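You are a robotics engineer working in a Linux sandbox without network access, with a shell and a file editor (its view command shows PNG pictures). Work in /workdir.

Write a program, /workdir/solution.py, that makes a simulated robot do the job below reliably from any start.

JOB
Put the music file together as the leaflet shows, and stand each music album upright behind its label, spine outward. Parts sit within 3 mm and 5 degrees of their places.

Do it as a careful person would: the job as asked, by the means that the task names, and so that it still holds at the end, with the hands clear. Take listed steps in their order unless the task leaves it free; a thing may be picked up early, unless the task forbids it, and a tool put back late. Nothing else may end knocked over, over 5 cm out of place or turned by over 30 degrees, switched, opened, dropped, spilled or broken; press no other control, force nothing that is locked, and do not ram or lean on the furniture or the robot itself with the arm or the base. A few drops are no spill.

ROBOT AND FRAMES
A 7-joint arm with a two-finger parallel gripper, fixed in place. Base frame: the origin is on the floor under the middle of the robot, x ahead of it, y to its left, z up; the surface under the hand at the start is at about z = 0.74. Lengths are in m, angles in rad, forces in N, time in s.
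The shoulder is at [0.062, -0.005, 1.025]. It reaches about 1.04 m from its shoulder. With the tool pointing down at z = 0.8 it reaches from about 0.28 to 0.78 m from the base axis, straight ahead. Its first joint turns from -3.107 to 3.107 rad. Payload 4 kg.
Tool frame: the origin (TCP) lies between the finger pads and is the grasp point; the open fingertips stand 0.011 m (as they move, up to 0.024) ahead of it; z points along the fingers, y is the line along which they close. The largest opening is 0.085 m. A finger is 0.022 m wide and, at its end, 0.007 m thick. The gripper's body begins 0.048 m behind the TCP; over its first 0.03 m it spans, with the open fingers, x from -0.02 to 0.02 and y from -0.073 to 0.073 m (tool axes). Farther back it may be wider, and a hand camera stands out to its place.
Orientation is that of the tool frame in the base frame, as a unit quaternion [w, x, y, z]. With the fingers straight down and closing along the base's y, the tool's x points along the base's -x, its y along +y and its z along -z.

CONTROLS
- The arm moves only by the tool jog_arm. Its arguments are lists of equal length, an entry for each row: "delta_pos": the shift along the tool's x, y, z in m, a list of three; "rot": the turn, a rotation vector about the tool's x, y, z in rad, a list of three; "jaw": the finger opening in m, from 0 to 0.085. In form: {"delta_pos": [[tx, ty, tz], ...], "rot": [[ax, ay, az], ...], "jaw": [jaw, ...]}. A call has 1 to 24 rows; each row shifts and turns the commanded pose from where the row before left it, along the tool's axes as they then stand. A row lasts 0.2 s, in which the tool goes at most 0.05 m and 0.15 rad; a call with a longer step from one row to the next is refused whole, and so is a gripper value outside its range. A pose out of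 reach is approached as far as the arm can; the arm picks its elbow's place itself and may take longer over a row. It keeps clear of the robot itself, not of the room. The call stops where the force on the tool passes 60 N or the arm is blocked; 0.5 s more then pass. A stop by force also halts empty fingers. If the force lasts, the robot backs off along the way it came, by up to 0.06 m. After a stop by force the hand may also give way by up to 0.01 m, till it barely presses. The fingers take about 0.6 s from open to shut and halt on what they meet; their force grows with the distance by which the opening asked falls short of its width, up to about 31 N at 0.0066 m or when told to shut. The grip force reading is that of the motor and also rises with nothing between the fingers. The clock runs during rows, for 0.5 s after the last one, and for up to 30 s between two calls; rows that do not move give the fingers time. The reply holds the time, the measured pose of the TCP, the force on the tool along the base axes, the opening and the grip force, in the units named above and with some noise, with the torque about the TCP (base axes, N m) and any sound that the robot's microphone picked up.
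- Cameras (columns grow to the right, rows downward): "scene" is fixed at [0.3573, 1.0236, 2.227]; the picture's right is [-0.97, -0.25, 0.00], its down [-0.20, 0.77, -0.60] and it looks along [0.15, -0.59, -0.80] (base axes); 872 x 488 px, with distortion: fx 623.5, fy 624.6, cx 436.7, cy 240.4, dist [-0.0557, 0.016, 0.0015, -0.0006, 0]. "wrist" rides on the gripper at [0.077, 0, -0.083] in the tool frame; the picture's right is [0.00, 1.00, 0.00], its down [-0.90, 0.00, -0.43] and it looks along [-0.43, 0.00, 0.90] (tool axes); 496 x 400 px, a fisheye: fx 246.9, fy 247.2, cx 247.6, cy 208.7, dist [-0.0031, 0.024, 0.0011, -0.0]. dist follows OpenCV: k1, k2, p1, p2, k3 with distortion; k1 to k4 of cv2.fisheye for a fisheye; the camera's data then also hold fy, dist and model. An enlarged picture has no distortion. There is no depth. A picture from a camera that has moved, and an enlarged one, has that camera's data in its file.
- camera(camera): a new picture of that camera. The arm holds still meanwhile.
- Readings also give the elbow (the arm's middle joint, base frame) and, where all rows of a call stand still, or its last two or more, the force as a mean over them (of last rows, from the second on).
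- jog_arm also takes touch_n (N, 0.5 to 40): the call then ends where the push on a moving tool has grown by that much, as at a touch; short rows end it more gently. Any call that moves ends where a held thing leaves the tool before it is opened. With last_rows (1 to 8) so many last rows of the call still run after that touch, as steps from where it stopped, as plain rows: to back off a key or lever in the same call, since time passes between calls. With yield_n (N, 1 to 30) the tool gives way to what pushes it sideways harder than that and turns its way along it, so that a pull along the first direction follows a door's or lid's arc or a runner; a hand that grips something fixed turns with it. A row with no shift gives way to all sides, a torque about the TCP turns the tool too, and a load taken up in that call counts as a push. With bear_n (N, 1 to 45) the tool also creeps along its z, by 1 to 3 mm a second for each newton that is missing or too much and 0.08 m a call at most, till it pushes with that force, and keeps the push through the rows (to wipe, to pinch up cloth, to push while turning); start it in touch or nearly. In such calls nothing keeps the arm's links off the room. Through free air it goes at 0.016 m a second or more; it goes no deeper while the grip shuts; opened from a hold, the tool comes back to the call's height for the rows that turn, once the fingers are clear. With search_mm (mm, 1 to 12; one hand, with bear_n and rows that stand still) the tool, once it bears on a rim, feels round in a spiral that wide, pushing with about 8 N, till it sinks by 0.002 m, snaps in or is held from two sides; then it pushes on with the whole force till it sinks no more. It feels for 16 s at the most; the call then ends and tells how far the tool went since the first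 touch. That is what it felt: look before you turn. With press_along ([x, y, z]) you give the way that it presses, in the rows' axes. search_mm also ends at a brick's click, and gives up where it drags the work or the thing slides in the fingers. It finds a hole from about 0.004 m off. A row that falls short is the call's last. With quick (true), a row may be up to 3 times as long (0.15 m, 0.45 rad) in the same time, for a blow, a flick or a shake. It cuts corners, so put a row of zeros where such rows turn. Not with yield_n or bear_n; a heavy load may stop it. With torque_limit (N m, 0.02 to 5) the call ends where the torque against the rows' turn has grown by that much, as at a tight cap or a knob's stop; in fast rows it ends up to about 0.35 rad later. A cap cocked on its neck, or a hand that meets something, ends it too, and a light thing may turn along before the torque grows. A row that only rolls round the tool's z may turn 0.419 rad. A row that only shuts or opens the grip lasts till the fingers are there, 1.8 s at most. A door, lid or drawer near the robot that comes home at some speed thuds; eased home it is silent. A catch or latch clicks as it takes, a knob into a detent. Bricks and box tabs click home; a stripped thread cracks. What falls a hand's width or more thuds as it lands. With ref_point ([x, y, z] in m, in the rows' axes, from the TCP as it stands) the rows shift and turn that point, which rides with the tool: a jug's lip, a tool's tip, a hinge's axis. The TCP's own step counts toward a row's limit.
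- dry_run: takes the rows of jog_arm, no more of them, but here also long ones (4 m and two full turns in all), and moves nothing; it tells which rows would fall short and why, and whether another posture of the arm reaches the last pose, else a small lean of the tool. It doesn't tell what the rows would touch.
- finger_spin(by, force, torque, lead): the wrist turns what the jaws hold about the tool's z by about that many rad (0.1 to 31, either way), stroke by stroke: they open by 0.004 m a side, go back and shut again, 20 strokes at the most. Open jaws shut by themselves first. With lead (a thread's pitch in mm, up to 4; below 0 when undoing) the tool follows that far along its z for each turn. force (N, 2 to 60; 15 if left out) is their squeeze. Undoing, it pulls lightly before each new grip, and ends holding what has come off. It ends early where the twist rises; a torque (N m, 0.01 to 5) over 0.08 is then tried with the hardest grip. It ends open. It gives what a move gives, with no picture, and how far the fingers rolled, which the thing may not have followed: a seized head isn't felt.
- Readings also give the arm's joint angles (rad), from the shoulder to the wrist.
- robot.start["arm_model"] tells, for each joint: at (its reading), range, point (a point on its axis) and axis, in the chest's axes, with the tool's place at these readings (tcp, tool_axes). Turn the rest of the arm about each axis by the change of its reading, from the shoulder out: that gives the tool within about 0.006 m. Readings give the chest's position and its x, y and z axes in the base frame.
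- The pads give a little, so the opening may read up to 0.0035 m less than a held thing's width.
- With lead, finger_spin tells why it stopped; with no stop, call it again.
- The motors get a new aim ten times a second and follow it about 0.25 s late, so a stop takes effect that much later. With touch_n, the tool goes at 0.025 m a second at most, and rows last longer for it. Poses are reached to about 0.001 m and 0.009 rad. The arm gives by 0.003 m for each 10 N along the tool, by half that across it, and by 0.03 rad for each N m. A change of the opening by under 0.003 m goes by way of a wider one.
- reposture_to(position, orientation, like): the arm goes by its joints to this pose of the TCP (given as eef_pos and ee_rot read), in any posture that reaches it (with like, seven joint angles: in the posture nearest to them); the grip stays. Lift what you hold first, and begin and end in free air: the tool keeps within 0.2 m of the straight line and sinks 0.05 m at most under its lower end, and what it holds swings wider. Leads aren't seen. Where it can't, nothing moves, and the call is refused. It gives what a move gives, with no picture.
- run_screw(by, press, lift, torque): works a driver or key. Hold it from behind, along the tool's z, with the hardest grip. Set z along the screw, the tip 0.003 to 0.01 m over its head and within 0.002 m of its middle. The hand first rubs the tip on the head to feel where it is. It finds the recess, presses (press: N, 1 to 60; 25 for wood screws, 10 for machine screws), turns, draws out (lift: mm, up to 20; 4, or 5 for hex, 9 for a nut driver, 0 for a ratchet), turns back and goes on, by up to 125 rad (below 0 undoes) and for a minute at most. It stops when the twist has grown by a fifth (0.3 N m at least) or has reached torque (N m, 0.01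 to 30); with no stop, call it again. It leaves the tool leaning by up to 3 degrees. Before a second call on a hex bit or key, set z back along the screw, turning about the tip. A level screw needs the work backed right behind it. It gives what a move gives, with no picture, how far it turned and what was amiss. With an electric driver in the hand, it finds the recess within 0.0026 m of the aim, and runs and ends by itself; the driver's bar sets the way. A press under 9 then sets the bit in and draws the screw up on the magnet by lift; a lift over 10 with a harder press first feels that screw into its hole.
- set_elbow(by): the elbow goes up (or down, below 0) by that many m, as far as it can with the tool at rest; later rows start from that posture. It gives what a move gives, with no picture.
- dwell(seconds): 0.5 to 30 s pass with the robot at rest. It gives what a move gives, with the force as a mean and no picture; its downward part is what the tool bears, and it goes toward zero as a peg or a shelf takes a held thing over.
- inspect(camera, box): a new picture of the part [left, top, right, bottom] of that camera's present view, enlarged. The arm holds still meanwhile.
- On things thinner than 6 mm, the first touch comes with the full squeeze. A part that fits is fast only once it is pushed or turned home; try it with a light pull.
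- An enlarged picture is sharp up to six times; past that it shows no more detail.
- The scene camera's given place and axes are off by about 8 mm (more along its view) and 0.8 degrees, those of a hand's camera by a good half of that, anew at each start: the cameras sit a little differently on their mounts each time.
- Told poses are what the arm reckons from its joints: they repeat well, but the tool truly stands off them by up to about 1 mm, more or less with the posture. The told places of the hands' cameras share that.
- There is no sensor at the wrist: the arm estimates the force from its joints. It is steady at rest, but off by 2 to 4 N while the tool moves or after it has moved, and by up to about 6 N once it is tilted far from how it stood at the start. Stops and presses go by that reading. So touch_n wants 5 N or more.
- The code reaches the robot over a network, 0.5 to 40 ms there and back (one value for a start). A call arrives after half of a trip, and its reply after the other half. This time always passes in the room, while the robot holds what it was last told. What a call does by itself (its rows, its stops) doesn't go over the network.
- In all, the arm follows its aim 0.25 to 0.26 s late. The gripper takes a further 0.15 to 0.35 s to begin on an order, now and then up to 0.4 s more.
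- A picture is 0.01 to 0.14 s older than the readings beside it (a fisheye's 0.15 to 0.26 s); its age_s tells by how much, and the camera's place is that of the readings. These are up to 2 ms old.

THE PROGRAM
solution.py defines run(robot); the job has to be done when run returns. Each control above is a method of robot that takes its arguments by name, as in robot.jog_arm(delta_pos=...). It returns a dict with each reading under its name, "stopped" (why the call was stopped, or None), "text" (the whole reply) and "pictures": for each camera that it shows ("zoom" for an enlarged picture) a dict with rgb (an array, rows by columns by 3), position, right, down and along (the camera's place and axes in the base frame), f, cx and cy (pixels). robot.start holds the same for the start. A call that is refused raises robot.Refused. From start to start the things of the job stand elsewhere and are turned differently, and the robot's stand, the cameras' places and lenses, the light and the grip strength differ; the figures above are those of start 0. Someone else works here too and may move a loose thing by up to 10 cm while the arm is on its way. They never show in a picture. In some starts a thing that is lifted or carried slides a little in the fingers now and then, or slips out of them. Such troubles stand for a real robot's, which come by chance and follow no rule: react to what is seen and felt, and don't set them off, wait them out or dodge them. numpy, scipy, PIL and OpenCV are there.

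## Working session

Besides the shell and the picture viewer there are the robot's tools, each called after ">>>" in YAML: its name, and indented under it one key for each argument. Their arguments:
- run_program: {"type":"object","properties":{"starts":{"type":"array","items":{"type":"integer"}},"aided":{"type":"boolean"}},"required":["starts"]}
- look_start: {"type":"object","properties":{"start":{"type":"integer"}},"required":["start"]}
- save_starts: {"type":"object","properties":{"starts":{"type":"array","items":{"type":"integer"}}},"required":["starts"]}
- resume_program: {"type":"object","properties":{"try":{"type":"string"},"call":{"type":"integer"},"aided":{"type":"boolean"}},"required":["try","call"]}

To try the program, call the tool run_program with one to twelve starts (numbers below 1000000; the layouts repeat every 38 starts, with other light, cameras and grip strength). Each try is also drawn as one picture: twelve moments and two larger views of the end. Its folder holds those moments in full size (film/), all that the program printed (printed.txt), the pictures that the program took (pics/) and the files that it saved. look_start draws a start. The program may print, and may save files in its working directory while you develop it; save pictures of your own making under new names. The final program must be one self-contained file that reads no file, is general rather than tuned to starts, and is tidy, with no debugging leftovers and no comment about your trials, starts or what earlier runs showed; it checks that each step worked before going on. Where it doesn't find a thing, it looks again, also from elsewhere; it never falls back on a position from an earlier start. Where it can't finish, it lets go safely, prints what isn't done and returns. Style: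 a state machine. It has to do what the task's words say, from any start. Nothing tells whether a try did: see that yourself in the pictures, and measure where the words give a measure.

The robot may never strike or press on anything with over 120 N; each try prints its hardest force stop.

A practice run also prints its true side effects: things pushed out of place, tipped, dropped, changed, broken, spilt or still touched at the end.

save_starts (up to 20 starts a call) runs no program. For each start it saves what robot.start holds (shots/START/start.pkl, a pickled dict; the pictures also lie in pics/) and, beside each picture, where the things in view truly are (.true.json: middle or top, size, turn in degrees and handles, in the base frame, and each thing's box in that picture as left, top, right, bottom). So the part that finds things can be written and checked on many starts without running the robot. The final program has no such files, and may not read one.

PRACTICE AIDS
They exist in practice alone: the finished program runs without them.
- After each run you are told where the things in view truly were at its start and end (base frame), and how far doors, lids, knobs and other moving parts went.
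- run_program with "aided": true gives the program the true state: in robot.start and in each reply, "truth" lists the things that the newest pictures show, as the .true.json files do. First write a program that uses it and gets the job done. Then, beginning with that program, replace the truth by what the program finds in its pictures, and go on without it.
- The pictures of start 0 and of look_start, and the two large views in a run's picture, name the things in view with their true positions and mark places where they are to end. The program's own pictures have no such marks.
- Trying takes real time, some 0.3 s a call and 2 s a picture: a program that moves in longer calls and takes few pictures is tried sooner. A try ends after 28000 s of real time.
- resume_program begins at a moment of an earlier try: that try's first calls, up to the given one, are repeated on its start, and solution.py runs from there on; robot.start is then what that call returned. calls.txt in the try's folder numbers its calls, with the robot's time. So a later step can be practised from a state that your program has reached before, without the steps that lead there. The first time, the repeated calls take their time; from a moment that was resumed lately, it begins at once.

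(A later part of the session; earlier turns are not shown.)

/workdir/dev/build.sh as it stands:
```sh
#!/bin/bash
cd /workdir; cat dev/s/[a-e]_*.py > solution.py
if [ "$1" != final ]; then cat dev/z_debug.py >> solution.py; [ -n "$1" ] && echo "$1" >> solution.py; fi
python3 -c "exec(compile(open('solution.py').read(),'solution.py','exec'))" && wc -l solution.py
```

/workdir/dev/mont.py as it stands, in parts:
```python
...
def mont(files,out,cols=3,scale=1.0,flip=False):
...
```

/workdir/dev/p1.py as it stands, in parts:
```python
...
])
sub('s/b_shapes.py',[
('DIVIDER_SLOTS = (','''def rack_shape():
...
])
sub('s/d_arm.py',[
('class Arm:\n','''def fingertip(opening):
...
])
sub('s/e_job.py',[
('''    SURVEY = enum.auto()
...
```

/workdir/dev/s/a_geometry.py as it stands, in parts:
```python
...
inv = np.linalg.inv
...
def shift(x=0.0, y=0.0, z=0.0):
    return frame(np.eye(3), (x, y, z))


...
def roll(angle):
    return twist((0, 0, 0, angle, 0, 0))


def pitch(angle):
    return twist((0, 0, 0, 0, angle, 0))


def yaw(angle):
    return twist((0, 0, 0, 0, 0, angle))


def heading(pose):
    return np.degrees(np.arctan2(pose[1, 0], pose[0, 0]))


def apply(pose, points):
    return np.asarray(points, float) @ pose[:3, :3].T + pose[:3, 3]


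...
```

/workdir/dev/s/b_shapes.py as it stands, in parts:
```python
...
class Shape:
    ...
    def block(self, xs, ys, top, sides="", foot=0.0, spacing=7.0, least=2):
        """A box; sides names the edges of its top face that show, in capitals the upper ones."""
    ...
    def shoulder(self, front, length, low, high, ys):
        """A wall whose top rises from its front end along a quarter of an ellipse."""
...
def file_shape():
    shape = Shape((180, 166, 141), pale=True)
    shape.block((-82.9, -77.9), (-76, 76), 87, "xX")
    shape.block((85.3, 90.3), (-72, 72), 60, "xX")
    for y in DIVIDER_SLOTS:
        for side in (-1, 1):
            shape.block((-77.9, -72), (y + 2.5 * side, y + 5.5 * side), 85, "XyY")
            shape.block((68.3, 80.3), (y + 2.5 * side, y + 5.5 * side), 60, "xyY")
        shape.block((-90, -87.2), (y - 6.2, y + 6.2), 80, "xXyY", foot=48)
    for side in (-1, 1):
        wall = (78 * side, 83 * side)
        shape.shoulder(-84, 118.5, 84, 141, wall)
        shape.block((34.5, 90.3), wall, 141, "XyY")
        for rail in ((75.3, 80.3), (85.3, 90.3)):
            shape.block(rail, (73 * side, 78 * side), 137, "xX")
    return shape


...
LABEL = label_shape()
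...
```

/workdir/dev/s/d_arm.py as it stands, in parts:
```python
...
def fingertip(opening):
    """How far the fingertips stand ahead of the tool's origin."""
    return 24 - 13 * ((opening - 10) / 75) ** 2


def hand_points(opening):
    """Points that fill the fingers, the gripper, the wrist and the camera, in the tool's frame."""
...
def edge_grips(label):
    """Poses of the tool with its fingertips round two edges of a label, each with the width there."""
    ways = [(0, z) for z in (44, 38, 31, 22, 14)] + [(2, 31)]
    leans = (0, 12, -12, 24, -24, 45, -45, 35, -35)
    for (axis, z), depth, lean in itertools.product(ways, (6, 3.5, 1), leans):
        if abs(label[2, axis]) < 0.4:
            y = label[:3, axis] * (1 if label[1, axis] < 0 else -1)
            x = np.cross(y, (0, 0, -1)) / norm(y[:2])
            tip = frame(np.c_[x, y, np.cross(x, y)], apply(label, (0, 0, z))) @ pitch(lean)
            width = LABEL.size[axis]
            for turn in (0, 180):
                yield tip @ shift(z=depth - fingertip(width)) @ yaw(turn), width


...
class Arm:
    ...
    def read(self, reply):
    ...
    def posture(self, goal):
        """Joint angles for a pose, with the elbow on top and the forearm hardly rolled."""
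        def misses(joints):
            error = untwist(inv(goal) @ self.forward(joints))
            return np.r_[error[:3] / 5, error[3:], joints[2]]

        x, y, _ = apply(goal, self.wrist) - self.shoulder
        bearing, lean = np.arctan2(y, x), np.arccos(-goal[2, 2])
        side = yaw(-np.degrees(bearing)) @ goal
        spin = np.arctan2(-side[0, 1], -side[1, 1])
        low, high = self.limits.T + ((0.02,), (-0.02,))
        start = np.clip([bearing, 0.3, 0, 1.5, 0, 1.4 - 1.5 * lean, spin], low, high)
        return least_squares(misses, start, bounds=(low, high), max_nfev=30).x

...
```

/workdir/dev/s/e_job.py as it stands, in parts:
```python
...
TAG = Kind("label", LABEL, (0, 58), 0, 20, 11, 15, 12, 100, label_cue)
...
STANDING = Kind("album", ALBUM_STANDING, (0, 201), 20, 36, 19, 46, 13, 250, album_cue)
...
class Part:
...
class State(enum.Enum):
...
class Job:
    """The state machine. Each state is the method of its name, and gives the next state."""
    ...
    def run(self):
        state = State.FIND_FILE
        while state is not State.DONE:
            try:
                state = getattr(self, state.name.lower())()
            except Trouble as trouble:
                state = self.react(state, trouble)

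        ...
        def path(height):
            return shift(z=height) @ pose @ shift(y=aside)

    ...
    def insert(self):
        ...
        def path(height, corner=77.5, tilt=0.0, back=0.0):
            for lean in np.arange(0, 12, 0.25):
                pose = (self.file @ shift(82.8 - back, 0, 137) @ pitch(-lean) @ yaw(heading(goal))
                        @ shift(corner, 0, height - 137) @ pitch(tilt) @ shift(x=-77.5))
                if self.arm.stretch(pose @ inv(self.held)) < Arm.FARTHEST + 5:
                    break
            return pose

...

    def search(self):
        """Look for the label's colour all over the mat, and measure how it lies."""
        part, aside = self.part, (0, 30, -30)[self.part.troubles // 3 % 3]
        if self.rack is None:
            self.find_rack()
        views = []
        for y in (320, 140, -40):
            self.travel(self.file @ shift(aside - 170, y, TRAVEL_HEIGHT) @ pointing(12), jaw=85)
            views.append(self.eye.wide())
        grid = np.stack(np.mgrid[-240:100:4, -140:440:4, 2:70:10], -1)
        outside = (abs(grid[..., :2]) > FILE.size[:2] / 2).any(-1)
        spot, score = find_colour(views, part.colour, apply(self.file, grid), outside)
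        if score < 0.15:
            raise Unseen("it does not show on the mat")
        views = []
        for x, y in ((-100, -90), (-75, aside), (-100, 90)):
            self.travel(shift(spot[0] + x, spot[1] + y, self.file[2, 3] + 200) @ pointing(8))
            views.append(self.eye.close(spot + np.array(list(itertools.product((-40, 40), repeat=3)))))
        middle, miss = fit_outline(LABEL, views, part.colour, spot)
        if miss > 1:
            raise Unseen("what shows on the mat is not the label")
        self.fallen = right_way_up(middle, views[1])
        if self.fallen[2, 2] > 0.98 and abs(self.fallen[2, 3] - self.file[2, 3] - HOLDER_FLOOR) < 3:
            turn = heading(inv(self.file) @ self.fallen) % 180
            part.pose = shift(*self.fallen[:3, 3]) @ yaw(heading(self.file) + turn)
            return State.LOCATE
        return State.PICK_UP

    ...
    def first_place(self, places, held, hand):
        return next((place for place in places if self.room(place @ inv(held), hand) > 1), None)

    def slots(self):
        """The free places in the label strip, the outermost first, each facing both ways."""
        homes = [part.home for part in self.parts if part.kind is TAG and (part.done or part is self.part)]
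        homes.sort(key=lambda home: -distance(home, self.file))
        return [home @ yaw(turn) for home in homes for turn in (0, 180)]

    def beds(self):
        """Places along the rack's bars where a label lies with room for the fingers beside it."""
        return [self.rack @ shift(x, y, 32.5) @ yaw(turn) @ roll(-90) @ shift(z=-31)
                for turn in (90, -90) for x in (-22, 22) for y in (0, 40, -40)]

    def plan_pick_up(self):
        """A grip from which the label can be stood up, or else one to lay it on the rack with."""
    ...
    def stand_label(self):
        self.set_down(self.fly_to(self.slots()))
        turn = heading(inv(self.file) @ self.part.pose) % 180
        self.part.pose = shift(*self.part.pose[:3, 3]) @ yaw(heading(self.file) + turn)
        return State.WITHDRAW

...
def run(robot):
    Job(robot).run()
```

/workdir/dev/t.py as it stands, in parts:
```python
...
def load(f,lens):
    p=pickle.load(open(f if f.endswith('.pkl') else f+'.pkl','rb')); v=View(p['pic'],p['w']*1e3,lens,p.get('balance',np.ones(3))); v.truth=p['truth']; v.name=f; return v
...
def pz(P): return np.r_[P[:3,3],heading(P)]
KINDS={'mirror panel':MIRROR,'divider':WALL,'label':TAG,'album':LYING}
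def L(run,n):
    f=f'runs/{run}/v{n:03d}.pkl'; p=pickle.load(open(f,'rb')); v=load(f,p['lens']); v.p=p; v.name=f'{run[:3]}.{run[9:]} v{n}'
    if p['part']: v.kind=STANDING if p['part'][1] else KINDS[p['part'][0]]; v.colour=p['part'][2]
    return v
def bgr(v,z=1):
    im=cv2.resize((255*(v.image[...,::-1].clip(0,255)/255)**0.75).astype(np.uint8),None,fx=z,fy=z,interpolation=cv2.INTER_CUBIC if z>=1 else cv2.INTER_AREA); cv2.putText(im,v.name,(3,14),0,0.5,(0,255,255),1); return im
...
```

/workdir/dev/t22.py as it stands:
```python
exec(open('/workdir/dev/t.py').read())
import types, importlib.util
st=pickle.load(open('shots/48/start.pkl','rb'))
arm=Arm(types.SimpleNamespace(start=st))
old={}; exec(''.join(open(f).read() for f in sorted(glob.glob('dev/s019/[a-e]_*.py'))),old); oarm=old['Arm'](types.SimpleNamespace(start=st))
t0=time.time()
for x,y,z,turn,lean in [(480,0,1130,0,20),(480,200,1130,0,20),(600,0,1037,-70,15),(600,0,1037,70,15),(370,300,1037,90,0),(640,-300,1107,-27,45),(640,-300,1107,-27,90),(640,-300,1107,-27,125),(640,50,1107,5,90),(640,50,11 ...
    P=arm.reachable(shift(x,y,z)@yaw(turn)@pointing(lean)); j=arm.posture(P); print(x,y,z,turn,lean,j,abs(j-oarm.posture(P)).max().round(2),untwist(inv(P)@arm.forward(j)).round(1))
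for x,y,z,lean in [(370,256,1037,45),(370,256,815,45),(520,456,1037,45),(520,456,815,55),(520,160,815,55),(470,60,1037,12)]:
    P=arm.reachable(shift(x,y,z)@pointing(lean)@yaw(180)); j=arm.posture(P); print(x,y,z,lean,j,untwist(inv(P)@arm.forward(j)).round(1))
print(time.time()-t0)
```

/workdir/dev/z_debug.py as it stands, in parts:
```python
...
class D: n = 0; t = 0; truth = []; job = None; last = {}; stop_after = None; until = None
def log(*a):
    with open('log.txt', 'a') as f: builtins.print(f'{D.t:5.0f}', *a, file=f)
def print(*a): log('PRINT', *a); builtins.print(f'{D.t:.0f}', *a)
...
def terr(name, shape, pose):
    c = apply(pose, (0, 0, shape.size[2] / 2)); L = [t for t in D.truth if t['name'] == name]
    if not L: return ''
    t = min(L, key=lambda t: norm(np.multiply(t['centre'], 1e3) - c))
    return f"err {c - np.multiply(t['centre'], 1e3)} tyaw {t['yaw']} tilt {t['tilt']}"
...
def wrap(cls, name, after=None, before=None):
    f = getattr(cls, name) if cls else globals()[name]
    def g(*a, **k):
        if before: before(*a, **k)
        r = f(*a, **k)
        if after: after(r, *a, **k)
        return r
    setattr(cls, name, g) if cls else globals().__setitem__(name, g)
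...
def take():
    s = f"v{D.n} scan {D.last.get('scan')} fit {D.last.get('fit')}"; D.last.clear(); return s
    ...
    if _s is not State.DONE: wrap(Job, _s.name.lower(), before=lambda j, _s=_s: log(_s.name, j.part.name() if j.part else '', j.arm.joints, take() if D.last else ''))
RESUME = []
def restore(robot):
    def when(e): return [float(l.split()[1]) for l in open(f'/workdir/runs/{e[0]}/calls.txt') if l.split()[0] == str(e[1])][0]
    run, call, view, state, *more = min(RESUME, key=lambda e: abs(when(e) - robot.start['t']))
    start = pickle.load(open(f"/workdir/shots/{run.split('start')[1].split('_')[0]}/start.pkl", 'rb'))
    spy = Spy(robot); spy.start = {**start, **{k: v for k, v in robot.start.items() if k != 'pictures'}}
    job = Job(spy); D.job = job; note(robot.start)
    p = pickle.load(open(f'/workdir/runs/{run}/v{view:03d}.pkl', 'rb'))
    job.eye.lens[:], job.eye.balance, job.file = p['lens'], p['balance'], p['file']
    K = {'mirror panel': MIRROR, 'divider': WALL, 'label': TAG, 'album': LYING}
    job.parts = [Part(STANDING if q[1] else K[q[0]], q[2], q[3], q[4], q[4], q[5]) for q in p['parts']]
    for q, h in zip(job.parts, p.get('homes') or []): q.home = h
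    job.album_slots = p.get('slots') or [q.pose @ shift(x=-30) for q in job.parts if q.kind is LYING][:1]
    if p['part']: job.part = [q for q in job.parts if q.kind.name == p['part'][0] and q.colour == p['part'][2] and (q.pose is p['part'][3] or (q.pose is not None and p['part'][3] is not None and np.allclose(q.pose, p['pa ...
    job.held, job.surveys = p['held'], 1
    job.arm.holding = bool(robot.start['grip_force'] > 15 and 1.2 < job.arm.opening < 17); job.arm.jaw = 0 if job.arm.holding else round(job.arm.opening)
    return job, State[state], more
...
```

```bash
cd /workdir; python3 - <<'E'
import sys; sys.path.insert(0,'/workdir/dev'); from sub import sub
sub('s/d_arm.py',[('np.arctan2(-side[0, 1], -side[1, 1])','np.arctan2(side[0, 1], -side[1, 1])')])
E
python3 dev/t22.py | tail -12; for r in 019_start46 019_start48 019_start53 019_start58; do echo $r; grep -E "OUT|left the fingers|scores" runs/$r/log.txt | cut -c1-100; done
```

```text
640 50 1107 5 120 [-0.44  1.16 -0.71  2.26  0.5  -2.02  0.75] 0.74 [-0.   0.1  0.1  0.  -0.  -0. ]
500 0 1077 30 45 [-0.42 -0.01 -0.    2.07 -0.93  0.79  1.53] 0.0 [-0. -0.  0.  0.  0.  0.]
400 -50 1037 180 0 [-0.15  0.11 -0.    1.78 -0.    1.26 -2.99] 0.0 [-0. -0. -0.  0.  0.  0.]
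400 -50 1037 170 0 [-0.6   0.14 -0.51  1.76  0.07  1.26  3.03] 0.44 [-0.1  0.2  0.   0.1  0.   0. ]
400 250 1037 0 45 [ 1.12  0.06 -0.    2.15  1.03  0.83 -1.81] 0.0 [ 0.  0. -0. -0. -0. -0.]
370 256 1037 45 [ 1.22  0.05 -0.    2.17  1.01  0.91  1.27] [ 0. -0.  0. -0. -0.  0.]
370 256 815 45 [ 1.23  0.69 -0.    2.44  1.91  0.78  0.01] [-0. -0.  0.  0. -0. -0.]
520 456 1037 45 [1.08 0.57 0.   1.4  0.88 0.95 1.61] [ 0. -0. -0. -0.  0.  0.]
520 456 815 55 [1.14 0.96 0.   1.66 1.58 0.84 0.65] [ 0.  0. -0.  0.  0.  0.]
520 160 815 55 [0.66 0.55 0.   2.46 2.42 0.85 0.11] [-0. -0. -0.  0. -0.  0.]
470 60 1037 12 [ 0.17  0.13 -0.    1.77  0.04  1.03  2.96] [-0.  0. -0. -0. -0.  0.]
1.0677368640899658
019_start46
   88    scores v20 [0.47, 0.51, 0.47, 0.46, 0.63, 0.62, 0.62, 0.61, 0.6, 0.58, 0.21, 0.47, 0.17, 0.
  559 PRINT carry (purple label): the part left the fingers
  589    scores v120 [0.07]
  608    scores v130 [0.16]
  640    scores v141 [0.05]
  660    scores v151 [0.07]
  680    scores v161 [0.14]
  711    scores v172 [0.05]
  731    scores v182 [0.08]
  750    scores v192 [0.14]
019_start48
   86    scores v20 [0.42, 0.5, 0.42, 0.43, 0.52, 0.65, 0.59, 0.58, 0.56, 0.53, 0.2, 0.39, 0.18, 0.4
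  177 PRINT carry (pink divider): the part left the fingers
  510 PRINT carry (blue label): the part left the fingers
  539    scores v110 [0.1]
  635    scores v138 [0.11]
  654    scores v148 [0.17]
  686    scores v159 [0.1]
  703    scores v169 [0.08]
  722    scores v179 [0.16]
  754    scores v190 [0.11]
  773    scores v200 [0.09]
019_start53
   89    scores v20 [0.46, 0.54, 0.46, 0.47, 0.58, 0.69, 0.65, 0.61, 0.6, 0.6, 0.22, 0.34, 0.17, 0.5
  568 PRINT carry (blue label): the part left the fingers
  598    scores v121 [0.11]
  697    scores v149 [0.09]
  716    scores v159 [0.16]
  748    scores v170 [0.11]
  767    scores v180 [0.1]
  786    scores v190 [0.17]
  819    scores v201 [0.11]
  849    scores v213 [0.1]
019_start58
   87    scores v20 [0.43, 0.49, 0.54, 0.45, 0.6, 0.61, 0.61, 0.58, 0.58, 0.56, 0.2, 0.39, 0.17, 0.3
  588 PRINT carry (purple label): the part left the fingers
  617    scores v128 [0.08]
  635    scores v138 [0.06]
  654    scores v148 [0.06]
  674    scores v158 [0.08]
  691    scores v168 [0.06]
  710    scores v178 [0.06]
  730    scores v188 [0.08]
  749    scores v198 [0.06]
```

```bash
cd /workdir; cat > dev/t23.py <<'E'
exec(open('/workdir/dev/t.py').read())
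import types
def mkjob(run,view,dx=0,dy=0):
    st=pickle.load(open(f"shots/{run.split('start')[1]}/start.pkl",'rb')); job=Job(types.SimpleNamespace(start=st))
    p=pickle.load(open(f'runs/{run}/v{view:03d}.pkl','rb')); S=shift(dx,dy); job.file=S@p['file']
    job.parts=[Part(STANDING if q[1] else KINDS[q[0]],q[2],q[3],S@q[4],None,q[5]) for q in p['parts']]
    labs=[q for q in job.parts if q.kind is TAG]; free=[356,308,260,212,164]
    job.part=[q for q in labs if q.colour==p['part'][2]][0]
    for q in labs:
        q.home=job.file@shift(-154,free.pop(0),6)@yaw(90) if q.done else q.pose
    job.part.pose=None; job.rack=job.file@shift(11,259,0)
    return job
def show(job,lab,txt):
    job.fallen=job.file@lab; t=time.time()
    try: g,w,s=job.plan_pick_up()
    except Trouble as e: print(txt,'NONE'); return None
    h=inv(g)@job.fallen; tip=apply(inv(h),(0,0,fingertip(w))); hand=hand_points(w+10)
    pl=job.first_place(job.slots() if s is State.STAND_LABEL else job.beds(),h,hand); T=pl@inv(h)
    f=lambda P:f"lean {np.degrees(np.arccos(-P[2,2])):.0f} dir {np.degrees(np.arctan2(P[1,2],P[0,2])):.0f} cam {np.degrees(np.arctan2(P[1,0],P[0,0])):.0f}"
    print(txt,s.name,w,'tip',tip.round(1),f(g),'|',(inv(job.file)@pl)[:3,3].round(),f(T),f'{time.time()-t:.1f}s'); return s,inv(job.file)@pl
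if __name__=='__main__':
  for dx,dy in ((0,0),(-50,-100),(100,100)):
    job=mkjob('019_start46',109,dx,dy); print('FILE',pz(job.file),[q.done for q in job.parts if q.kind is TAG])
    for t in (8,15,27,41,55):
        show(job,shift(-89.5-62*np.sin(np.radians(t)),60,1)@yaw(-90)@roll(-t),f'lean{t}')
    show(job,shift(-89.5-62*np.sin(np.radians(35)),60,1)@yaw(-90)@roll(-35)@shift(z=62)@pitch(180),f'upside')
    for x,y,a in ((-159,53,90),(-122,53,-90),(-140,53,0),(-110,20,0),(-150,110,45),(-110,200,10),(-190,0,135),(-154,120,5)):
        r=show(job,shift(x,y,1.5)@yaw(a)@roll(-90)@shift(z=-31),f'flat{x,y,a}')
    for b in job.beds()[::3]: show(job,inv(job.file)@b,'bed')
E
python3 dev/t23.py
```

```text
FILE [572.96  -0.33 746.56   0.  ] [np.True_, np.True_, False, np.True_, np.True_]
lean8 NONE
lean15 NONE
lean27 STAND_LABEL 24.0 tip [-0.   0.8 30.4] lean 24 dir 0 cam 0 | [-154.  356.    6.] lean 51 dir 0 cam 0 0.0s
lean41 STAND_LABEL 24.0 tip [-0.   0.8 37.4] lean 12 dir 0 cam 0 | [-154.  356.    6.] lean 53 dir 0 cam 0 0.0s
lean55 STAND_LABEL 24.0 tip [-0.   4.9 27.6] lean nan dir 0 cam -180 | [-154.  356.    6.] lean 55 dir 0 cam -180 0.0s
upside LAY_LABEL 24.0 tip [-0.   4.4 48.1] lean 12 dir 0 cam -180 | [-42. 259.  32.] lean 43 dir 0 cam 0 0.1s
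flat(-159, 53, 90) LAY_LABEL 24.0 tip [ 0.  1. 38.] lean 0 dir 0 cam -180 | [ 20. 259.  32.] lean 0 dir -0 cam -180 0.1s
flat(-122, 53, -90) LAY_LABEL 24.0 tip [ 0.  1. 14.] lean 0 dir 0 cam -180 | [ 20. 259.  32.] lean 0 dir -0 cam 0 0.1s
flat(-140, 53, 0) LAY_LABEL 62.0 tip [-0.  1. 31.] lean 0 dir 90 cam -180 | [ 20. 259.  32.] lean 0 dir -180 cam -90 0.1s
flat(-110, 20, 0) NONE
flat(-150, 110, 45) LAY_LABEL 24.0 tip [-0.  1. 31.] lean 0 dir 0 cam 135 | [ 20. 259.  32.] lean 0 dir 24 cam -180 0.1s
flat(-110, 200, 10) LAY_LABEL 62.0 tip [-0.  1. 31.] lean nan dir 100 cam 10 | [ 20. 259.  32.] lean nan dir -180 cam 90 0.1s
flat(-190, 0, 135) LAY_LABEL 24.0 tip [ 0.  1. 38.] lean 0 dir 0 cam 45 | [ 20. 259.  32.] lean nan dir 74 cam 0 0.1s
flat(-154, 120, 5) LAY_LABEL 24.0 tip [-0.  1. 31.] lean 0 dir 0 cam -85 | [ 20. 259.  32.] lean 0 dir -1 cam 0 0.1s
bed STAND_LABEL 24.0 tip [ 0.   4.2 39.8] lean 45 dir 0 cam 0 | [-154.  356.    6.] lean 45 dir 0 cam -180 0.0s
bed STAND_LABEL 24.0 tip [-0.   4.2 39.8] lean 45 dir 0 cam 0 | [-154.  356.    6.] lean 45 dir 0 cam -180 0.0s
bed LAY_LABEL 24.0 tip [-0.   5.9 45.2] lean 12 dir 0 cam 0 | [ 20. 259.  32.] lean 12 dir -180 cam -180 0.2s
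bed LAY_LABEL 24.0 tip [ 0.   5.9 45.2] lean 12 dir 0 cam 0 | [ 20. 259.  32.] lean 12 dir -180 cam -180 0.2s
FILE [ 522.96 -100.33  746.56    0.  ] [np.True_, np.True_, False, np.True_, np.True_]
lean8 NONE
lean15 NONE
lean27 LAY_LABEL 24.0 tip [-0.   3.8 17.3] lean 12 dir 0 cam -180 | [ 20. 299.  32.] lean 51 dir 0 cam 0 0.1s
lean41 LAY_LABEL 24.0 tip [ 0.   4.8 27.4] lean 12 dir 0 cam -180 | [ 20. 259.  32.] lean 37 dir 0 cam 0 0.1s
lean55 LAY_LABEL 24.0 tip [-0.   4.9 27.6] lean nan dir 0 cam -180 | [ 20. 259.  32.] lean 35 dir 0 cam 0 0.1s
upside LAY_LABEL 24.0 tip [ 0.   4.4 48.1] lean 12 dir 0 cam -180 | [-42. 259.  32.] lean 43 dir 0 cam 0 0.1s
flat(-159, 53, 90) LAY_LABEL 24.0 tip [ 0.  1. 38.] lean 0 dir 0 cam -180 | [ 20. 259.  32.] lean 0 dir -0 cam -180 0.1s
flat(-122, 53, -90) LAY_LABEL 24.0 tip [-0.  1. 14.] lean 0 dir 0 cam -180 | [ 20. 259.  32.] lean 0 dir -0 cam 0 0.1s
flat(-140, 53, 0) LAY_LABEL 62.0 tip [-0.  1. 31.] lean 0 dir 90 cam -180 | [ 20. 259.  32.] lean 0 dir -180 cam -90 0.1s
flat(-110, 20, 0) NONE
flat(-150, 110, 45) LAY_LABEL 24.0 tip [ 0.  1. 31.] lean 0 dir 0 cam 135 | [ 20. 259.  32.] lean 0 dir 24 cam -180 0.1s
flat(-110, 200, 10) LAY_LABEL 62.0 tip [ 0.  1. 31.] lean nan dir 100 cam 10 | [ 20. 259.  32.] lean nan dir -180 cam 90 0.1s
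flat(-190, 0, 135) LAY_LABEL 24.0 tip [-0.  1. 38.] lean 0 dir 0 cam 45 | [ 20. 259.  32.] lean nan dir 74 cam 0 0.1s
flat(-154, 120, 5) LAY_LABEL 24.0 tip [ 0.  1. 31.] lean 0 dir 0 cam -85 | [ 20. 259.  32.] lean 0 dir -1 cam 0 0.1s
bed STAND_LABEL 24.0 tip [ 0.   4.2 33.8] lean 45 dir 0 cam 0 | [-154.  356.    6.] lean 45 dir 0 cam -180 0.0s
bed STAND_LABEL 24.0 tip [-0.   4.2 39.8] lean 45 dir 0 cam 0 | [-154.  356.    6.] lean 45 dir 0 cam -180 0.0s
bed LAY_LABEL 24.0 tip [-0.   5.9 45.2] lean 12 dir 0 cam 0 | [ 20. 259.  32.] lean 12 dir -180 cam -180 0.2s
bed LAY_LABEL 24.0 tip [-0.   5.9 45.2] lean 12 dir 0 cam 0 | [ 20. 259.  32.] lean 12 dir -180 cam -180 0.2s
FILE [672.96  99.67 746.56   0.  ] [np.True_, np.True_, False, np.True_, np.True_]
lean8 NONE
lean15 LAY_LABEL 24.0 tip [ 0.   0.9 13.5] lean 45 dir 0 cam 0 | [ 20. 259.  32.] lean 30 dir 0 cam -180 0.1s
lean27 STAND_LABEL 24.0 tip [-0.   0.8 30.4] lean 24 dir 0 cam 0 | [-154.  356.    6.] lean 51 dir 0 cam 0 0.1s
lean41 STAND_LABEL 24.0 tip [-0.   0.8 37.4] lean 12 dir 0 cam 0 | [-154.  356.    6.] lean 53 dir 0 cam 0 0.0s
lean55 STAND_LABEL 24.0 tip [ 0.   4.9 27.6] lean nan dir 0 cam -180 | [-154.  356.    6.] lean 55 dir 0 cam -180 0.1s
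upside LAY_LABEL 24.0 tip [-0.   4.4 48.1] lean 12 dir 0 cam -180 | [-42. 259.  32.] lean 43 dir 0 cam 0 0.1s
flat(-159, 53, 90) LAY_LABEL 24.0 tip [-0.  1. 38.] lean 0 dir 0 cam -180 | [ 20. 259.  32.] lean 0 dir -0 cam -180 0.1s
flat(-122, 53, -90) LAY_LABEL 24.0 tip [-0.  1. 14.] lean 0 dir 0 cam -180 | [ 20. 219.  32.] lean 0 dir -0 cam 0 0.1s
flat(-140, 53, 0) LAY_LABEL 62.0 tip [-0.  1. 31.] lean 0 dir 90 cam -180 | [ 20. 219.  32.] lean 0 dir -180 cam -90 0.1s
flat(-110, 20, 0) NONE
flat(-150, 110, 45) LAY_LABEL 24.0 tip [-0.  1. 31.] lean 0 dir 0 cam 135 | [ 20. 219.  32.] lean 0 dir 24 cam -180 0.1s
flat(-110, 200, 10) LAY_LABEL 62.0 tip [-0.  1. 31.] lean nan dir 100 cam 10 | [ 20. 219.  32.] lean nan dir -180 cam 90 0.1s
flat(-190, 0, 135) LAY_LABEL 24.0 tip [-0.  1. 38.] lean 0 dir 0 cam 45 | [ 20. 259.  32.] lean nan dir 74 cam 0 0.1s
flat(-154, 120, 5) LAY_LABEL 24.0 tip [-0.  1. 31.] lean 0 dir 0 cam -85 | [ 20. 219.  32.] lean 0 dir -1 cam 0 0.1s
bed STAND_LABEL 24.0 tip [-0.   4.2 39.8] lean 45 dir 0 cam 0 | [-154.  356.    6.] lean 45 dir 0 cam -180 0.0s
bed STAND_LABEL 24.0 tip [-0.   4.2 39.8] lean 45 dir 0 cam 0 | [-154.  356.    6.] lean 45 dir 0 cam -180 0.0s
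bed LAY_LABEL 24.0 tip [-0.   5.9 45.2] lean 12 dir 0 cam 0 | [-42. 259.  32.] lean 12 dir 0 cam 0 0.1s
bed LAY_LABEL 24.0 tip [-0.   5.9 45.2] lean 12 dir 0 cam 0 | [-42. 259.  32.] lean 12 dir 0 cam 0 0.1s/workdir/dev/t23.py:19: RuntimeWarning: invalid value encountered in arccos
  f=lambda P:f"lean {np.degrees(np.arccos(-P[2,2])):.0f} dir {np.degrees(np.arctan2(P[1,2],P[0,2])):.0f} cam {np.degrees(np.arctan2(P[1,0],P[0,0])):.0f}"
```

```bash
cd /workdir; python3 - <<'E'
import sys; sys.path.insert(0,'/workdir/dev'); from sub import sub
sub('s/d_arm.py',[('for (axis, z), depth, lean in itertools.product(ways, (6, 3.5, 1), leans):','for depth, (axis, z), lean in itertools.product((6, 3.5, 1), ways, leans):'),
 ('(44, 38, 31, 22, 14)','(44, 38, 31, 24, 17, 11)')])
sub('s/b_shapes.py',[('''    shape.block((85.3, 90.3), (-72, 72), 60, "xX")
''','''    shape.block((-90, -82.9), (-83, 83), 48)
    shape.block((85.3, 90.3), (-72, 72), 60, "xX")
'''),
('''        shape.shoulder(-84, 118.5''','''        shape.block((-90, -84), (74 * side, 83 * side), 80)
        shape.shoulder(-84, 118.5''')])
sub('s/e_job.py',[
('''            turn = heading(inv(self.file) @ self.fallen) % 180
            part.pose = shift(*self.fallen[:3, 3]) @ yaw(heading(self.file) + turn)
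''','''            part.pose = self.upright(self.fallen)
'''),
('''        turn = heading(inv(self.file) @ self.part.pose) % 180
        self.part.pose = shift(*self.part.pose[:3, 3]) @ yaw(heading(self.file) + turn)
''','''        self.part.pose = self.upright(self.part.pose)
'''),
('''    def search(self):''','''    def upright(self, pose):
        """A standing label's pose, facing the way that it will in the file; both faces are alike."""
        return shift(*pose[:3, 3]) @ yaw(heading(self.file) + heading(inv(self.file) @ pose) % 180)

    def search(self):'''),
])
sub('z_debug.py',[('RESUME = []\n','''wrap(Job, 'find_rack', lambda r, j: log('   rack', take(), pz(inv(j.file) @ j.rack)))
wrap(None, 'find_colour', lambda r, *a: log('   spot', f'v{D.n}', r[0], round(float(r[1]), 2)))
wrap(None, 'fit_outline', lambda r, *a: log('   outline', f'v{D.n}', r[0][:3, 3], round(r[1], 2)))
wrap(None, 'right_way_up', lambda r, *a: log('   fallen top', np.round(r[:3, 2], 2).tolist(), 'tilt', round(np.degrees(np.arccos(r[2, 2]))), 'x', np.round(r[:3, 0], 2).tolist(), terr('file label', LABEL, r)))
wrap(Job, 'plan_pick_up', lambda r, j: log('   plan', r[2].name, r[1], 'tip', apply(inv(j.fallen) @ r[0], (0, 0, fingertip(r[1]))), 'z', np.round(r[0][:3, 2], 2).tolist(), 'x', np.round(r[0][:3, 0], 2).tolist()))
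wrap(Job, 'pick_up', lambda r, j: log('   picked', round(j.arm.opening, 1), j.arm.joints))
wrap(Job, 'fly_to', lambda r, j, *a: log('   place', (inv(j.file) @ r)[:3, 3], j.arm.joints))
RESUME = []
'''),
("    for q, h in zip(job.parts, p.get('homes') or []): q.home = h\n","""    first = next(f['parts'] for f in (pickle.load(open(f'/workdir/runs/{run}/v{n:03d}.pkl', 'rb')) for n in range(15, 60)) if f['part']) if not p.get('homes') else None
    for q, h in zip(job.parts, p.get('homes') or [f[4] for f in first]): q.home = h
""")])
E
sed -i 's/for t in (8,15,27,41,55)/for t in (19,22,27,34,41,55)/; s/np.arccos(-P\[2,2\])/np.arccos(min(1,-P[2,2]))/' dev/t23.py; python3 dev/t23.py | grep -E "^lean|FILE|^bed"; awk '$2>=562 && $2<=572' runs/019_start53/calls.txt | tr '\n' ';'; grep -E "^ *56[0-9] " runs/019_start53/log.txt | cut -c1-150
```

```text
FILE [572.96  -0.33 746.56   0.  ] [np.True_, np.True_, False, np.True_, np.True_]
lean19 LAY_LABEL 24.0 tip [-0.   4.1  6.6] lean 24 dir 0 cam 0 | [ 20. 259.  32.] lean 47 dir 0 cam -180 0.1s
lean22 STAND_LABEL 24.0 tip [-0.   0.7 23.3] lean 24 dir 0 cam 0 | [-154.  356.    6.] lean 46 dir 0 cam 0 0.1s
lean27 STAND_LABEL 24.0 tip [-0.   2.2 21.3] lean 12 dir 0 cam -180 | [-154.  356.    6.] lean 39 dir 0 cam -180 0.1s
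lean34 STAND_LABEL 24.0 tip [-0.   4.3 26.8] lean 12 dir 0 cam -180 | [-154.  356.    6.] lean 46 dir 0 cam -180 0.0s
lean41 STAND_LABEL 24.0 tip [ 0.   4.8 27.4] lean 12 dir 0 cam -180 | [-154.  356.    6.] lean 53 dir 0 cam -180 0.0s
lean55 STAND_LABEL 24.0 tip [-0.   4.9 27.6] lean 0 dir 0 cam -180 | [-154.  356.    6.] lean 55 dir 0 cam -180 0.0s
bed STAND_LABEL 24.0 tip [ 0.   4.2 39.8] lean 45 dir 0 cam 0 | [-154.  356.    6.] lean 45 dir 0 cam -180 0.0s
bed STAND_LABEL 24.0 tip [-0.   4.2 39.8] lean 45 dir 0 cam 0 | [-154.  356.    6.] lean 45 dir 0 cam -180 0.0s
bed LAY_LABEL 24.0 tip [-0.   5.9 45.2] lean 12 dir 0 cam 0 | [ 20. 259.  32.] lean 12 dir -180 cam -180 0.3s
bed LAY_LABEL 24.0 tip [ 0.   5.9 45.2] lean 12 dir 0 cam 0 | [ 20. 259.  32.] lean 12 dir -180 cam -180 0.3s
FILE [ 522.96 -100.33  746.56    0.  ] [np.True_, np.True_, False, np.True_, np.True_]
lean19 NONE
lean22 LAY_LABEL 24.0 tip [-0.   2.  14.1] lean 12 dir 0 cam -180 | [ 20. 299.  32.] lean 56 dir 0 cam 0 0.1s
lean27 STAND_LABEL 24.0 tip [-0.   2.2 21.3] lean 12 dir 0 cam -180 | [-154.  356.    6.] lean 39 dir 0 cam -180 0.0s
lean34 STAND_LABEL 24.0 tip [ 0.   4.3 26.8] lean 12 dir 0 cam -180 | [-154.  356.    6.] lean 46 dir 0 cam -180 0.0s
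lean41 STAND_LABEL 24.0 tip [-0.   0.7 23.2] lean 0 dir 0 cam -180 | [-154.  356.    6.] lean 41 dir 0 cam -180 0.1s
lean55 LAY_LABEL 24.0 tip [-0.   4.9 27.6] lean 0 dir 0 cam -180 | [ 20. 259.  32.] lean 35 dir 0 cam 0 0.1s
bed STAND_LABEL 24.0 tip [ 0.   4.2 33.8] lean 45 dir 0 cam 0 | [-154.  356.    6.] lean 45 dir 0 cam -180 0.0s
bed STAND_LABEL 24.0 tip [-0.   4.2 39.8] lean 45 dir 0 cam 0 | [-154.  356.    6.] lean 45 dir 0 cam -180 0.0s
bed LAY_LABEL 24.0 tip [-0.   5.9 45.2] lean 12 dir 0 cam 0 | [ 20. 259.  32.] lean 12 dir -180 cam -180 0.2s
bed LAY_LABEL 24.0 tip [-0.   5.9 45.2] lean 12 dir 0 cam 0 | [ 20. 259.  32.] lean 12 dir -180 cam -180 0.3s
FILE [672.96  99.67 746.56   0.  ] [np.True_, np.True_, False, np.True_, np.True_]
lean19 STAND_LABEL 24.0 tip [-0.   0.8 23.4] lean 35 dir 0 cam 0 | [-154.  356.    6.] lean 54 dir 0 cam 0 0.1s
lean22 STAND_LABEL 24.0 tip [-0.   0.7 23.3] lean 24 dir 0 cam 0 | [-154.  356.    6.] lean 46 dir 0 cam 0 0.1s
lean27 STAND_LABEL 24.0 tip [ 0.   2.2 21.3] lean 12 dir 0 cam -180 | [-154.  356.    6.] lean 39 dir 0 cam -180 0.1s
lean34 STAND_LABEL 24.0 tip [ 0.   4.3 26.8] lean 12 dir 0 cam -180 | [-154.  356.    6.] lean 46 dir 0 cam -180 0.0s
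lean41 STAND_LABEL 24.0 tip [ 0.   4.8 27.4] lean 12 dir 0 cam -180 | [-154.  356.    6.] lean 53 dir 0 cam -180 0.0s
lean55 STAND_LABEL 24.0 tip [ 0.   4.9 27.6] lean 0 dir 0 cam -180 | [-154.  356.    6.] lean 55 dir 0 cam -180 0.0s
bed STAND_LABEL 24.0 tip [-0.   4.2 39.8] lean 45 dir 0 cam 0 | [-154.  356.    6.] lean 45 dir 0 cam -180 0.0s
bed STAND_LABEL 24.0 tip [-0.   4.2 39.8] lean 45 dir 0 cam 0 | [-154.  356.    6.] lean 45 dir 0 cam -180 0.0s
bed LAY_LABEL 24.0 tip [-0.   5.9 45.2] lean 12 dir 0 cam 0 | [-42. 259.  32.] lean 12 dir 0 cam 0 0.2s
bed LAY_LABEL 24.0 tip [-0.   5.9 45.2] lean 12 dir 0 cam 0 | [-42. 259.  32.] lean 12 dir 0 cam 0 0.2s
421 563.1 s jog_arm;422 563.1 s inspect;423 564.9 s jog_arm;424 568.0 s jog_arm;425 569.6 s jog_arm;426 571.4 s jog_arm;  563    sag v110 [-0.9, 0.67]
  563    hold v110 scan None fit [0.58] grip [-0.1  0.  57.4] err [ 0.1 -0.4 -0.6] tyaw -90.0 tilt 0
  563 CARRY blue label [ 0.7  0.6 -0.   1.7  0.   0.8  0.8] 
  568    SOUND heard: thud
  568    STOP jog_arm stopped in row 12: the held thing left the tool F [2.9, 0.2, 0.7]
  568 PRINT carry (blue label): the part left the fingers
  568    REACT v110 scan None fit None -> WITHDRAW
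  568 WITHDRAW blue label [-0.   0.4  0.   1.9 -0.   0.9  1.6] 
```

```bash
cd /workdir; cat > dev/x/r4.py <<'E'
def stop(job): D.until = lambda j, s: s.name == 'CHOOSE' and j.part.done
def open_hand(job): job.arm.holding = False; job.arm.jaw = 20
RESUME = [('019_start46', 424, 109, 'WITHDRAW', stop, open_hand), ('019_start58', 448, 117, 'WITHDRAW', stop, open_hand), ('019_start48', 387, 100, 'WITHDRAW', stop, open_hand), ('019_start53', 424, 110, 'WITHDRAW', stop, open_hand)]
E
for a in "46 424" "58 448" "48 387" "53 424"; do set -- $a; grep -E "^$2 " runs/019_start$1/calls.txt; done; python3 - <<'E'
import pickle
for s,v in ((46,109),(58,117),(48,100),(53,110)): print(pickle.load(open(f'/workdir/runs/019_start{s}/v{v:03d}.pkl','rb'))['part'][:3])
E
dev/build.sh "$(cat dev/x/r4.py)"
```

```text
424 560.6 s jog_arm
448 589.3 s jog_arm
387 511.2 s jog_arm
424 568.0 s jog_arm
('label', False, 'purple')
('label', False, 'purple')
('label', False, 'blue')
('label', False, 'blue')
1737 solution.py
```

>>> resume_program:
  try: "019_start48"
  call: 387
  aided: true

```text
start 48: the program ran to its end; ended at 707 s after 123 calls; force stops 0; side effects: none; picture: runs/026_start48/film.png
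truly, at the start (base frame, m): mirror panel middle [0.635, 0.338, 0.833], turned 0.0 degrees; file divider middle [0.635, 0.298, 0.815], turned -90.0 degrees; file divider middle [0.635, 0.258, 0.815], turned -90.0 degrees; file divider middle [0.635, 0.218, 0.815], turned -90.0 degrees; file divider middle [0.635, 0.178, 0.815], turned -90.0 degrees; file label middle [0.47, 0.212, 0.784], turned -90.0 degrees; music album middle [0.605, -0.265, 0.827], turned -90.0 degrees; file label middle [0.47, 0.356, 0.784], turned -90.0 degrees; music album middle [0.605, -0.357, 0.827], turned -90.0 degrees; file label middle [0.47, 0.164, 0.784], turned -90.0 degrees; music album middle [0.605, -0.219, 0.827], turned -90.0 degrees; file label middle [0.47, 0.308, 0.784], turned -90.0 degrees; music album middle [0.605, -0.311, 0.827], turned -90.0 degrees; file label middle [0.47, 0.26, 0.784], turned -90.0 degrees; music album middle [0.605, -0.173, 0.827], turned -90.0 degrees; book block middle [0.605, -0.265, 0.772], turned -90.0 degrees
truly, at the end (base frame, m): mirror panel middle [0.707, 0.001, 0.839], turned 90.0 degrees; file divider middle [0.626, 0.016, 0.821], turned -90.0 degrees; file divider middle [0.625, -0.048, 0.821], turned -90.0 degrees; file divider middle [0.626, -0.016, 0.821], turned -90.0 degrees; file divider middle [0.625, 0.048, 0.821], turned -90.0 degrees; file label middle [0.47, 0.212, 0.784], turned -90.0 degrees; music album middle [0.605, -0.265, 0.827], turned -90.0 degrees; file label middle [0.539, 0.031, 0.826], turned -90.0 degrees; music album middle [0.605, -0.357, 0.827], turned -90.0 degrees; file label middle [0.471, 0.164, 0.784], turned -90.0 degrees; music album middle [0.605, -0.219, 0.827], turned -90.0 degrees;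 file label middle [0.539, -0.032, 0.826], turned -90.0 degrees; music album middle [0.605, -0.311, 0.827], turned -90.0 degrees; file label middle [0.539, -0.065, 0.826], turned 90.0 degrees; music album middle [0.605, -0.173, 0.827], turned -90.0 degrees; music project board middle [0.585, 0.0, 0.743], turned -90.0 degrees
518 locate (blue label): it is not where it was
```

>>> resume_program:
  try: "019_start46"
  call: 424
  aided: true

```text
start 46: the program ran to its end; ended at 786 s after 185 calls; force stops 0; side effects: none; picture: runs/027_start46/film.png
truly, at the start (base frame, m): mirror panel middle [0.585, 0.338, 0.833], turned 0.0 degrees; file divider middle [0.585, 0.299, 0.815], turned -90.0 degrees; file divider middle [0.585, 0.259, 0.815], turned -90.0 degrees; file divider middle [0.585, 0.219, 0.815], turned -90.0 degrees; file divider middle [0.585, 0.179, 0.815], turned -90.0 degrees; file label middle [0.42, 0.212, 0.784], turned -90.0 degrees; music album middle [0.555, -0.265, 0.827], turned -90.0 degrees; file label middle [0.42, 0.356, 0.784], turned -90.0 degrees; music album middle [0.555, -0.357, 0.827], turned -90.0 degrees; file label middle [0.42, 0.164, 0.784], turned -90.0 degrees; music album middle [0.555, -0.219, 0.827], turned -90.0 degrees; file label middle [0.42, 0.308, 0.784], turned -90.0 degrees; music album middle [0.555, -0.311, 0.827], turned -90.0 degrees; file label middle [0.42, 0.26, 0.784], turned -90.0 degrees; music album middle [0.555, -0.173, 0.827], turned -90.0 degrees; label strip middle [0.42, 0.26, 0.757], turned 0.0 degrees
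truly, at the end (base frame, m): mirror panel middle [0.657, 0.001, 0.839], turned 90.0 degrees; file divider middle [0.574, 0.016, 0.821], turned -90.0 degrees; file divider middle [0.575, -0.048, 0.821], turned -90.0 degrees; file divider middle [0.575, -0.016, 0.821], turned -90.0 degrees; file divider middle [0.574, 0.048, 0.821], turned -90.0 degrees; file label middle [0.489, 0.064, 0.826], turned -90.0 degrees; music album middle [0.555, -0.265, 0.827], turned -90.0 degrees; file label middle [0.489, 0.032, 0.826], turned -90.0 degrees; music album middle [0.555, -0.357, 0.827], turned -90.0 degrees; file label middle [0.463, 0.0, 0.778], turned -90.0 degrees; music album middle [0.555, -0.219, 0.827], turned -90.0 degrees; file label middle [0.489, -0.032, 0.826], turned -90.0 degrees; music album middle [0.555, -0.311, 0.827], turned -90.0 degrees; file label middle [0.489, -0.064, 0.826], turned -90.0 degrees; music album middle [0.555, -0.173, 0.827], turned -90.0 degrees; book block middle [0.555, -0.265, 0.772], turned -90.0 degrees
567 locate (purple label): it is not where it was
588 search (purple label): it does not show on the mat
605 choose (purple label): it is nowhere to be seen
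611 check (purple label): it does not show in its place
624 search (purple label): it does not show on the mat
649 locate (purple label): it is not where it was
670 search (purple label): it does not show on the mat
686 choose (purple label): it is nowhere to be seen
692 check (purple label): it does not sit in its place
703 locate (purple label): it is not where it was
721 search (purple label): it does not show on the mat
739 choose (purple label): it is nowhere to be seen
745 check (purple label): it does not show in its place
757 search (purple label): it does not show on the mat
783 locate (purple label): it is not where it was
783 Not done: purple label, green album, yellow album, purple album, red album, blue album
```

```bash
cd /workdir; grep -v END runs/026_start48/log.txt | cut -c1-210 | sed -E 's/ +/ /g'; grep -v END runs/027_start46/log.txt | cut -c1-200 | sed -E 's/ +/ /g' | head -24;  grep "END file label" runs/027_start46/log.txt; cat > dev/t21.py <<'E'
exec(open('/workdir/dev/t.py').read())
run=sys.argv[1]
ims=[bgr(L(run,int(n)),1) for n in sys.argv[3:]]
mont(ims,'pics/a.png',int(sys.argv[2]))
E
python3 dev/t21.py 027_start46 3 3 4 5 6 17 18
```

```text
 511 WITHDRAW blue label [-0.1 0.5 0. 1.7 -0. 1. 1.7] 
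 514 LOCATE blue label [-0.1 0.4 0. 1.6 -0. 1.1 1.7] 
 518 PRINT locate (blue label): it is not where it was
 518 REACT v2 scan 0.06 fit [0.91] -> SEARCH
 518 SEARCH blue label [ 0.4 0.5 -0. 1.7 0. 1. 1.1] 
 527 rack v3 scan 0.83 fit [1.0] [ 12.3 256.2 0. -1.2]
 540 spot v6 [483.5 52.5 748.6] 0.93
 550 outline v9 [464.8 53.6 749.6] 0.3
 550 fallen top [-1.0, -0.0, 0.01] tilt 89 x [-0.0, 1.0, -0.02] err [-0.2 0.6 1.6] tyaw -90.0 tilt 90
 550 PICK_UP blue label [ 0.3 0.2 -0.1 2.1 0.1 0.8 -0.6] 
 550 plan LAY_LABEL 24.0 tip [-0. 1. 38.] z [0.0, 0.0, -1.0] x [-1.0, -0.0, 0.0]
 572 picked 23.9 [-0.1 0.6 -0.3 2. 0.3 0.5 2.7]
 572 LAY_LABEL blue label [-0.1 0.6 -0.3 2. 0.3 0.5 2.7] 
 579 place [ 21.3 256. 32.5] [ 0.4 0.8 -0. 1.1 0. 1.2 2.7]
 585 STOP jog_arm stopped in row 12: the force on the tool changed by as much as was asked F [0.6, -0.1, -0.1]
 585 lower -0.4 F [ 0.6 -0.1 -0.1]
 586 WITHDRAW blue label [ 0.4 0.9 -0.1 1.2 0.1 1. 2.7] 
 588 SEARCH blue label [ 0.4 0.9 -0.1 1.1 0.1 1.1 2.6] 
 609 spot v12 [595.3 260.6 778.6] 0.79
 621 outline v15 [613.6 257. 780.4] 0.34
 621 fallen top [-1.0, 0.02, 0.03] tilt 88 x [0.02, 1.0, 0.01] err [0.6 0. 1.4] tyaw -91.0 tilt 90
 621 PICK_UP blue label [ 0.7 0.6 -0. 1.4 0.1 1.1 -0.8] 
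 621 plan STAND_LABEL 24.0 tip [-0. 4.2 39.8] z [0.71, -0.02, -0.71] x [0.71, -0.02, 0.71]
 637 picked 23.9 [ 0.7 0.8 -0. 2. 2.1 0.6 -2.7]
 637 STAND_LABEL blue label [ 0.7 0.8 -0. 2. 2.1 0.6 -2.7] 
 651 place [-153. 356.2 6.6] [1.2 0.6 0.1 2. 1.4 0.6 0.8]
 661 feel 27 0.0 -0.4 -0.2 0.0 -1.0 1.1 0.3 0.1
 664 STOP jog_arm stopped in row 9: the force on the tool changed by as much as was asked F [-0.9, -2.1, 1.0]
 664 lower 1.6 F [-0.9 -2.1 1. ]
 666 WITHDRAW blue label [1.2 0.8 0.1 2. 1.6 0.6 0.5] 
 668 LOCATE blue label [1.2 0.6 0.1 2. 1.4 0.6 0.8] 
 674 measure v16 scan 0.79 fit [1.0] [470.1 356.7 753.2 90. ] err [0.1 0.7 0.2] tyaw 90.0 tilt 0
 676 measure v17 scan 0.58 fit [1.0] [470.2 357.2 753.2 91.2] err [0.2 1.2 0.2] tyaw 90.0 tilt 0
 676 GRASP blue label [ 0.7 0.7 -0. 1.4 0. 1. 0.8] 
 681 sag v18 [-0.6, 0.69]
 681 hold v18 scan None fit [0.67] grip [-0.1 -0. 57.2] err [0.2 1.3 1. ] tyaw 91.0 tilt 0
 681 CARRY blue label [ 0.7 0.8 -0. 1.4 0. 0.9 0.9] 
 686 file v19 scan None fit [0.79] [624.1 0.6 746.5 -0.1] err [ 0.1 0.6 -1. ] tyaw -90.0 tilt 0
 686 sag v20 [0.0, 0.63]
 686 hold v20 scan None fit [0.67] grip [-0.1 -0. 57.2] err [0.7 1.5 0.6] tyaw 90.0 tilt 0
 686 INSERT blue label [-0.1 0.5 0. 1.7 -0. 1. 1.7] 
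 688 file v21 scan None fit [0.76] [623.9 -0.2 746.4 -0.2] err [-0.1 -0.2 -1.1] tyaw -90.0 tilt 0
 688 sag v22 [0.0, 0.59]
 688 hold v22 scan None fit [0.67] grip [-0.1 -0. 57.2] err [-0.3 0.7 1.5] tyaw 90.0 tilt 0
 698 feel 83 -0.5 -0.3 -1.0 -0.1 0.3 0.2 0.3
 701 CHECK blue label [-0.1 0.6 0. 1.6 -0. 0.9 1.7] 
 707 file v24 scan None fit [0.82] [624.1 0.9 746.3 0.1] 
 707 verify blue label v24 scan 0.36 fit [0.97] [-0.6 -0. -0.6 0. 0.1 -0.3] True err [ 0.3 1.2 -1.2] tyaw 90.0 tilt 0
 560 SOUND heard: thud
 560 WITHDRAW purple label [-0. 0.4 0. 1.9 -0. 0.9 1.6] 
 563 LOCATE purple label [-0. 0.3 0. 1.8 -0. 1.1 1.6] 
 567 PRINT locate (purple label): it is not where it was
 567 REACT v2 scan 0.06 fit [0.91] -> SEARCH
 567 SEARCH purple label [ 0.2 0.3 -0. 1.9 0. 0.9 1.3] 
 576 rack v3 scan 0.84 fit [1.0] [ 11.4 257.9 0. 0.7]
 588 spot v6 [457. -0.3 808.6] 0.04
 588 PRINT search (purple label): it does not show on the mat
 588 REACT v6 scan None fit None -> SURVEY
 588 SURVEY purple label [-0.1 -0. 0. 1.9 -0. 1. 0.2] 
 605 scores v16 [0.05]
 605 purple label None
 605 green album (array([ -18.7, -264.1, 6.5, -0.6]), 'err [-0.8 0.6 0.1] tyaw -90.0 tilt 90')
 605 yellow album (array([ -18.8, -357.1, 6.5, -0.6]), 'err [-0.9 -0.4 0.1] tyaw -90.0 tilt 90')
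 605 purple album (array([ -18.7, -219.1, 6.5, -0.6]), 'err [-0.7 -0.4 0.1] tyaw -90.0 tilt 90')
 605 red album (array([ -18.8, -310.6, 6.5, -0.6]), 'err [-0.8 0.1 0.1] tyaw -90.0 tilt 90')
 605 blue album (array([ -18.6, -172.6, 6.5, -0.6]), 'err [-0.7 0.1 0.1] tyaw -90.0 tilt 90')
 605 CHOOSE purple label [-0.6 0.4 0. 1.1 -0.1 1.6 0.6] 
 605 PRINT choose (purple label): it is nowhere to be seen
 605 REACT v16 scan None fit None -> CHECK
 605 CHECK purple label [-0.6 0.4 0. 1.1 -0.1 1.6 0.6] 
 611 file v18 scan None fit [0.75] [572.9 -0.5 746.3 -0.1] err [-1.1 -0.5 -1.2] tyaw -90.0 tilt 0
 611 PRINT check (purple label): it does not show in its place
  786 END file label [0.489, 0.064, 0.826] -90.0 0
  786 END file label [0.489, 0.032, 0.826] -90.0 0
  786 END file label [0.463, 0.0, 0.778] -90.0 0
  786 END file label [0.489, -0.032, 0.826] -90.0 0
  786 END file label [0.489, -0.064, 0.826] -90.0 0
```

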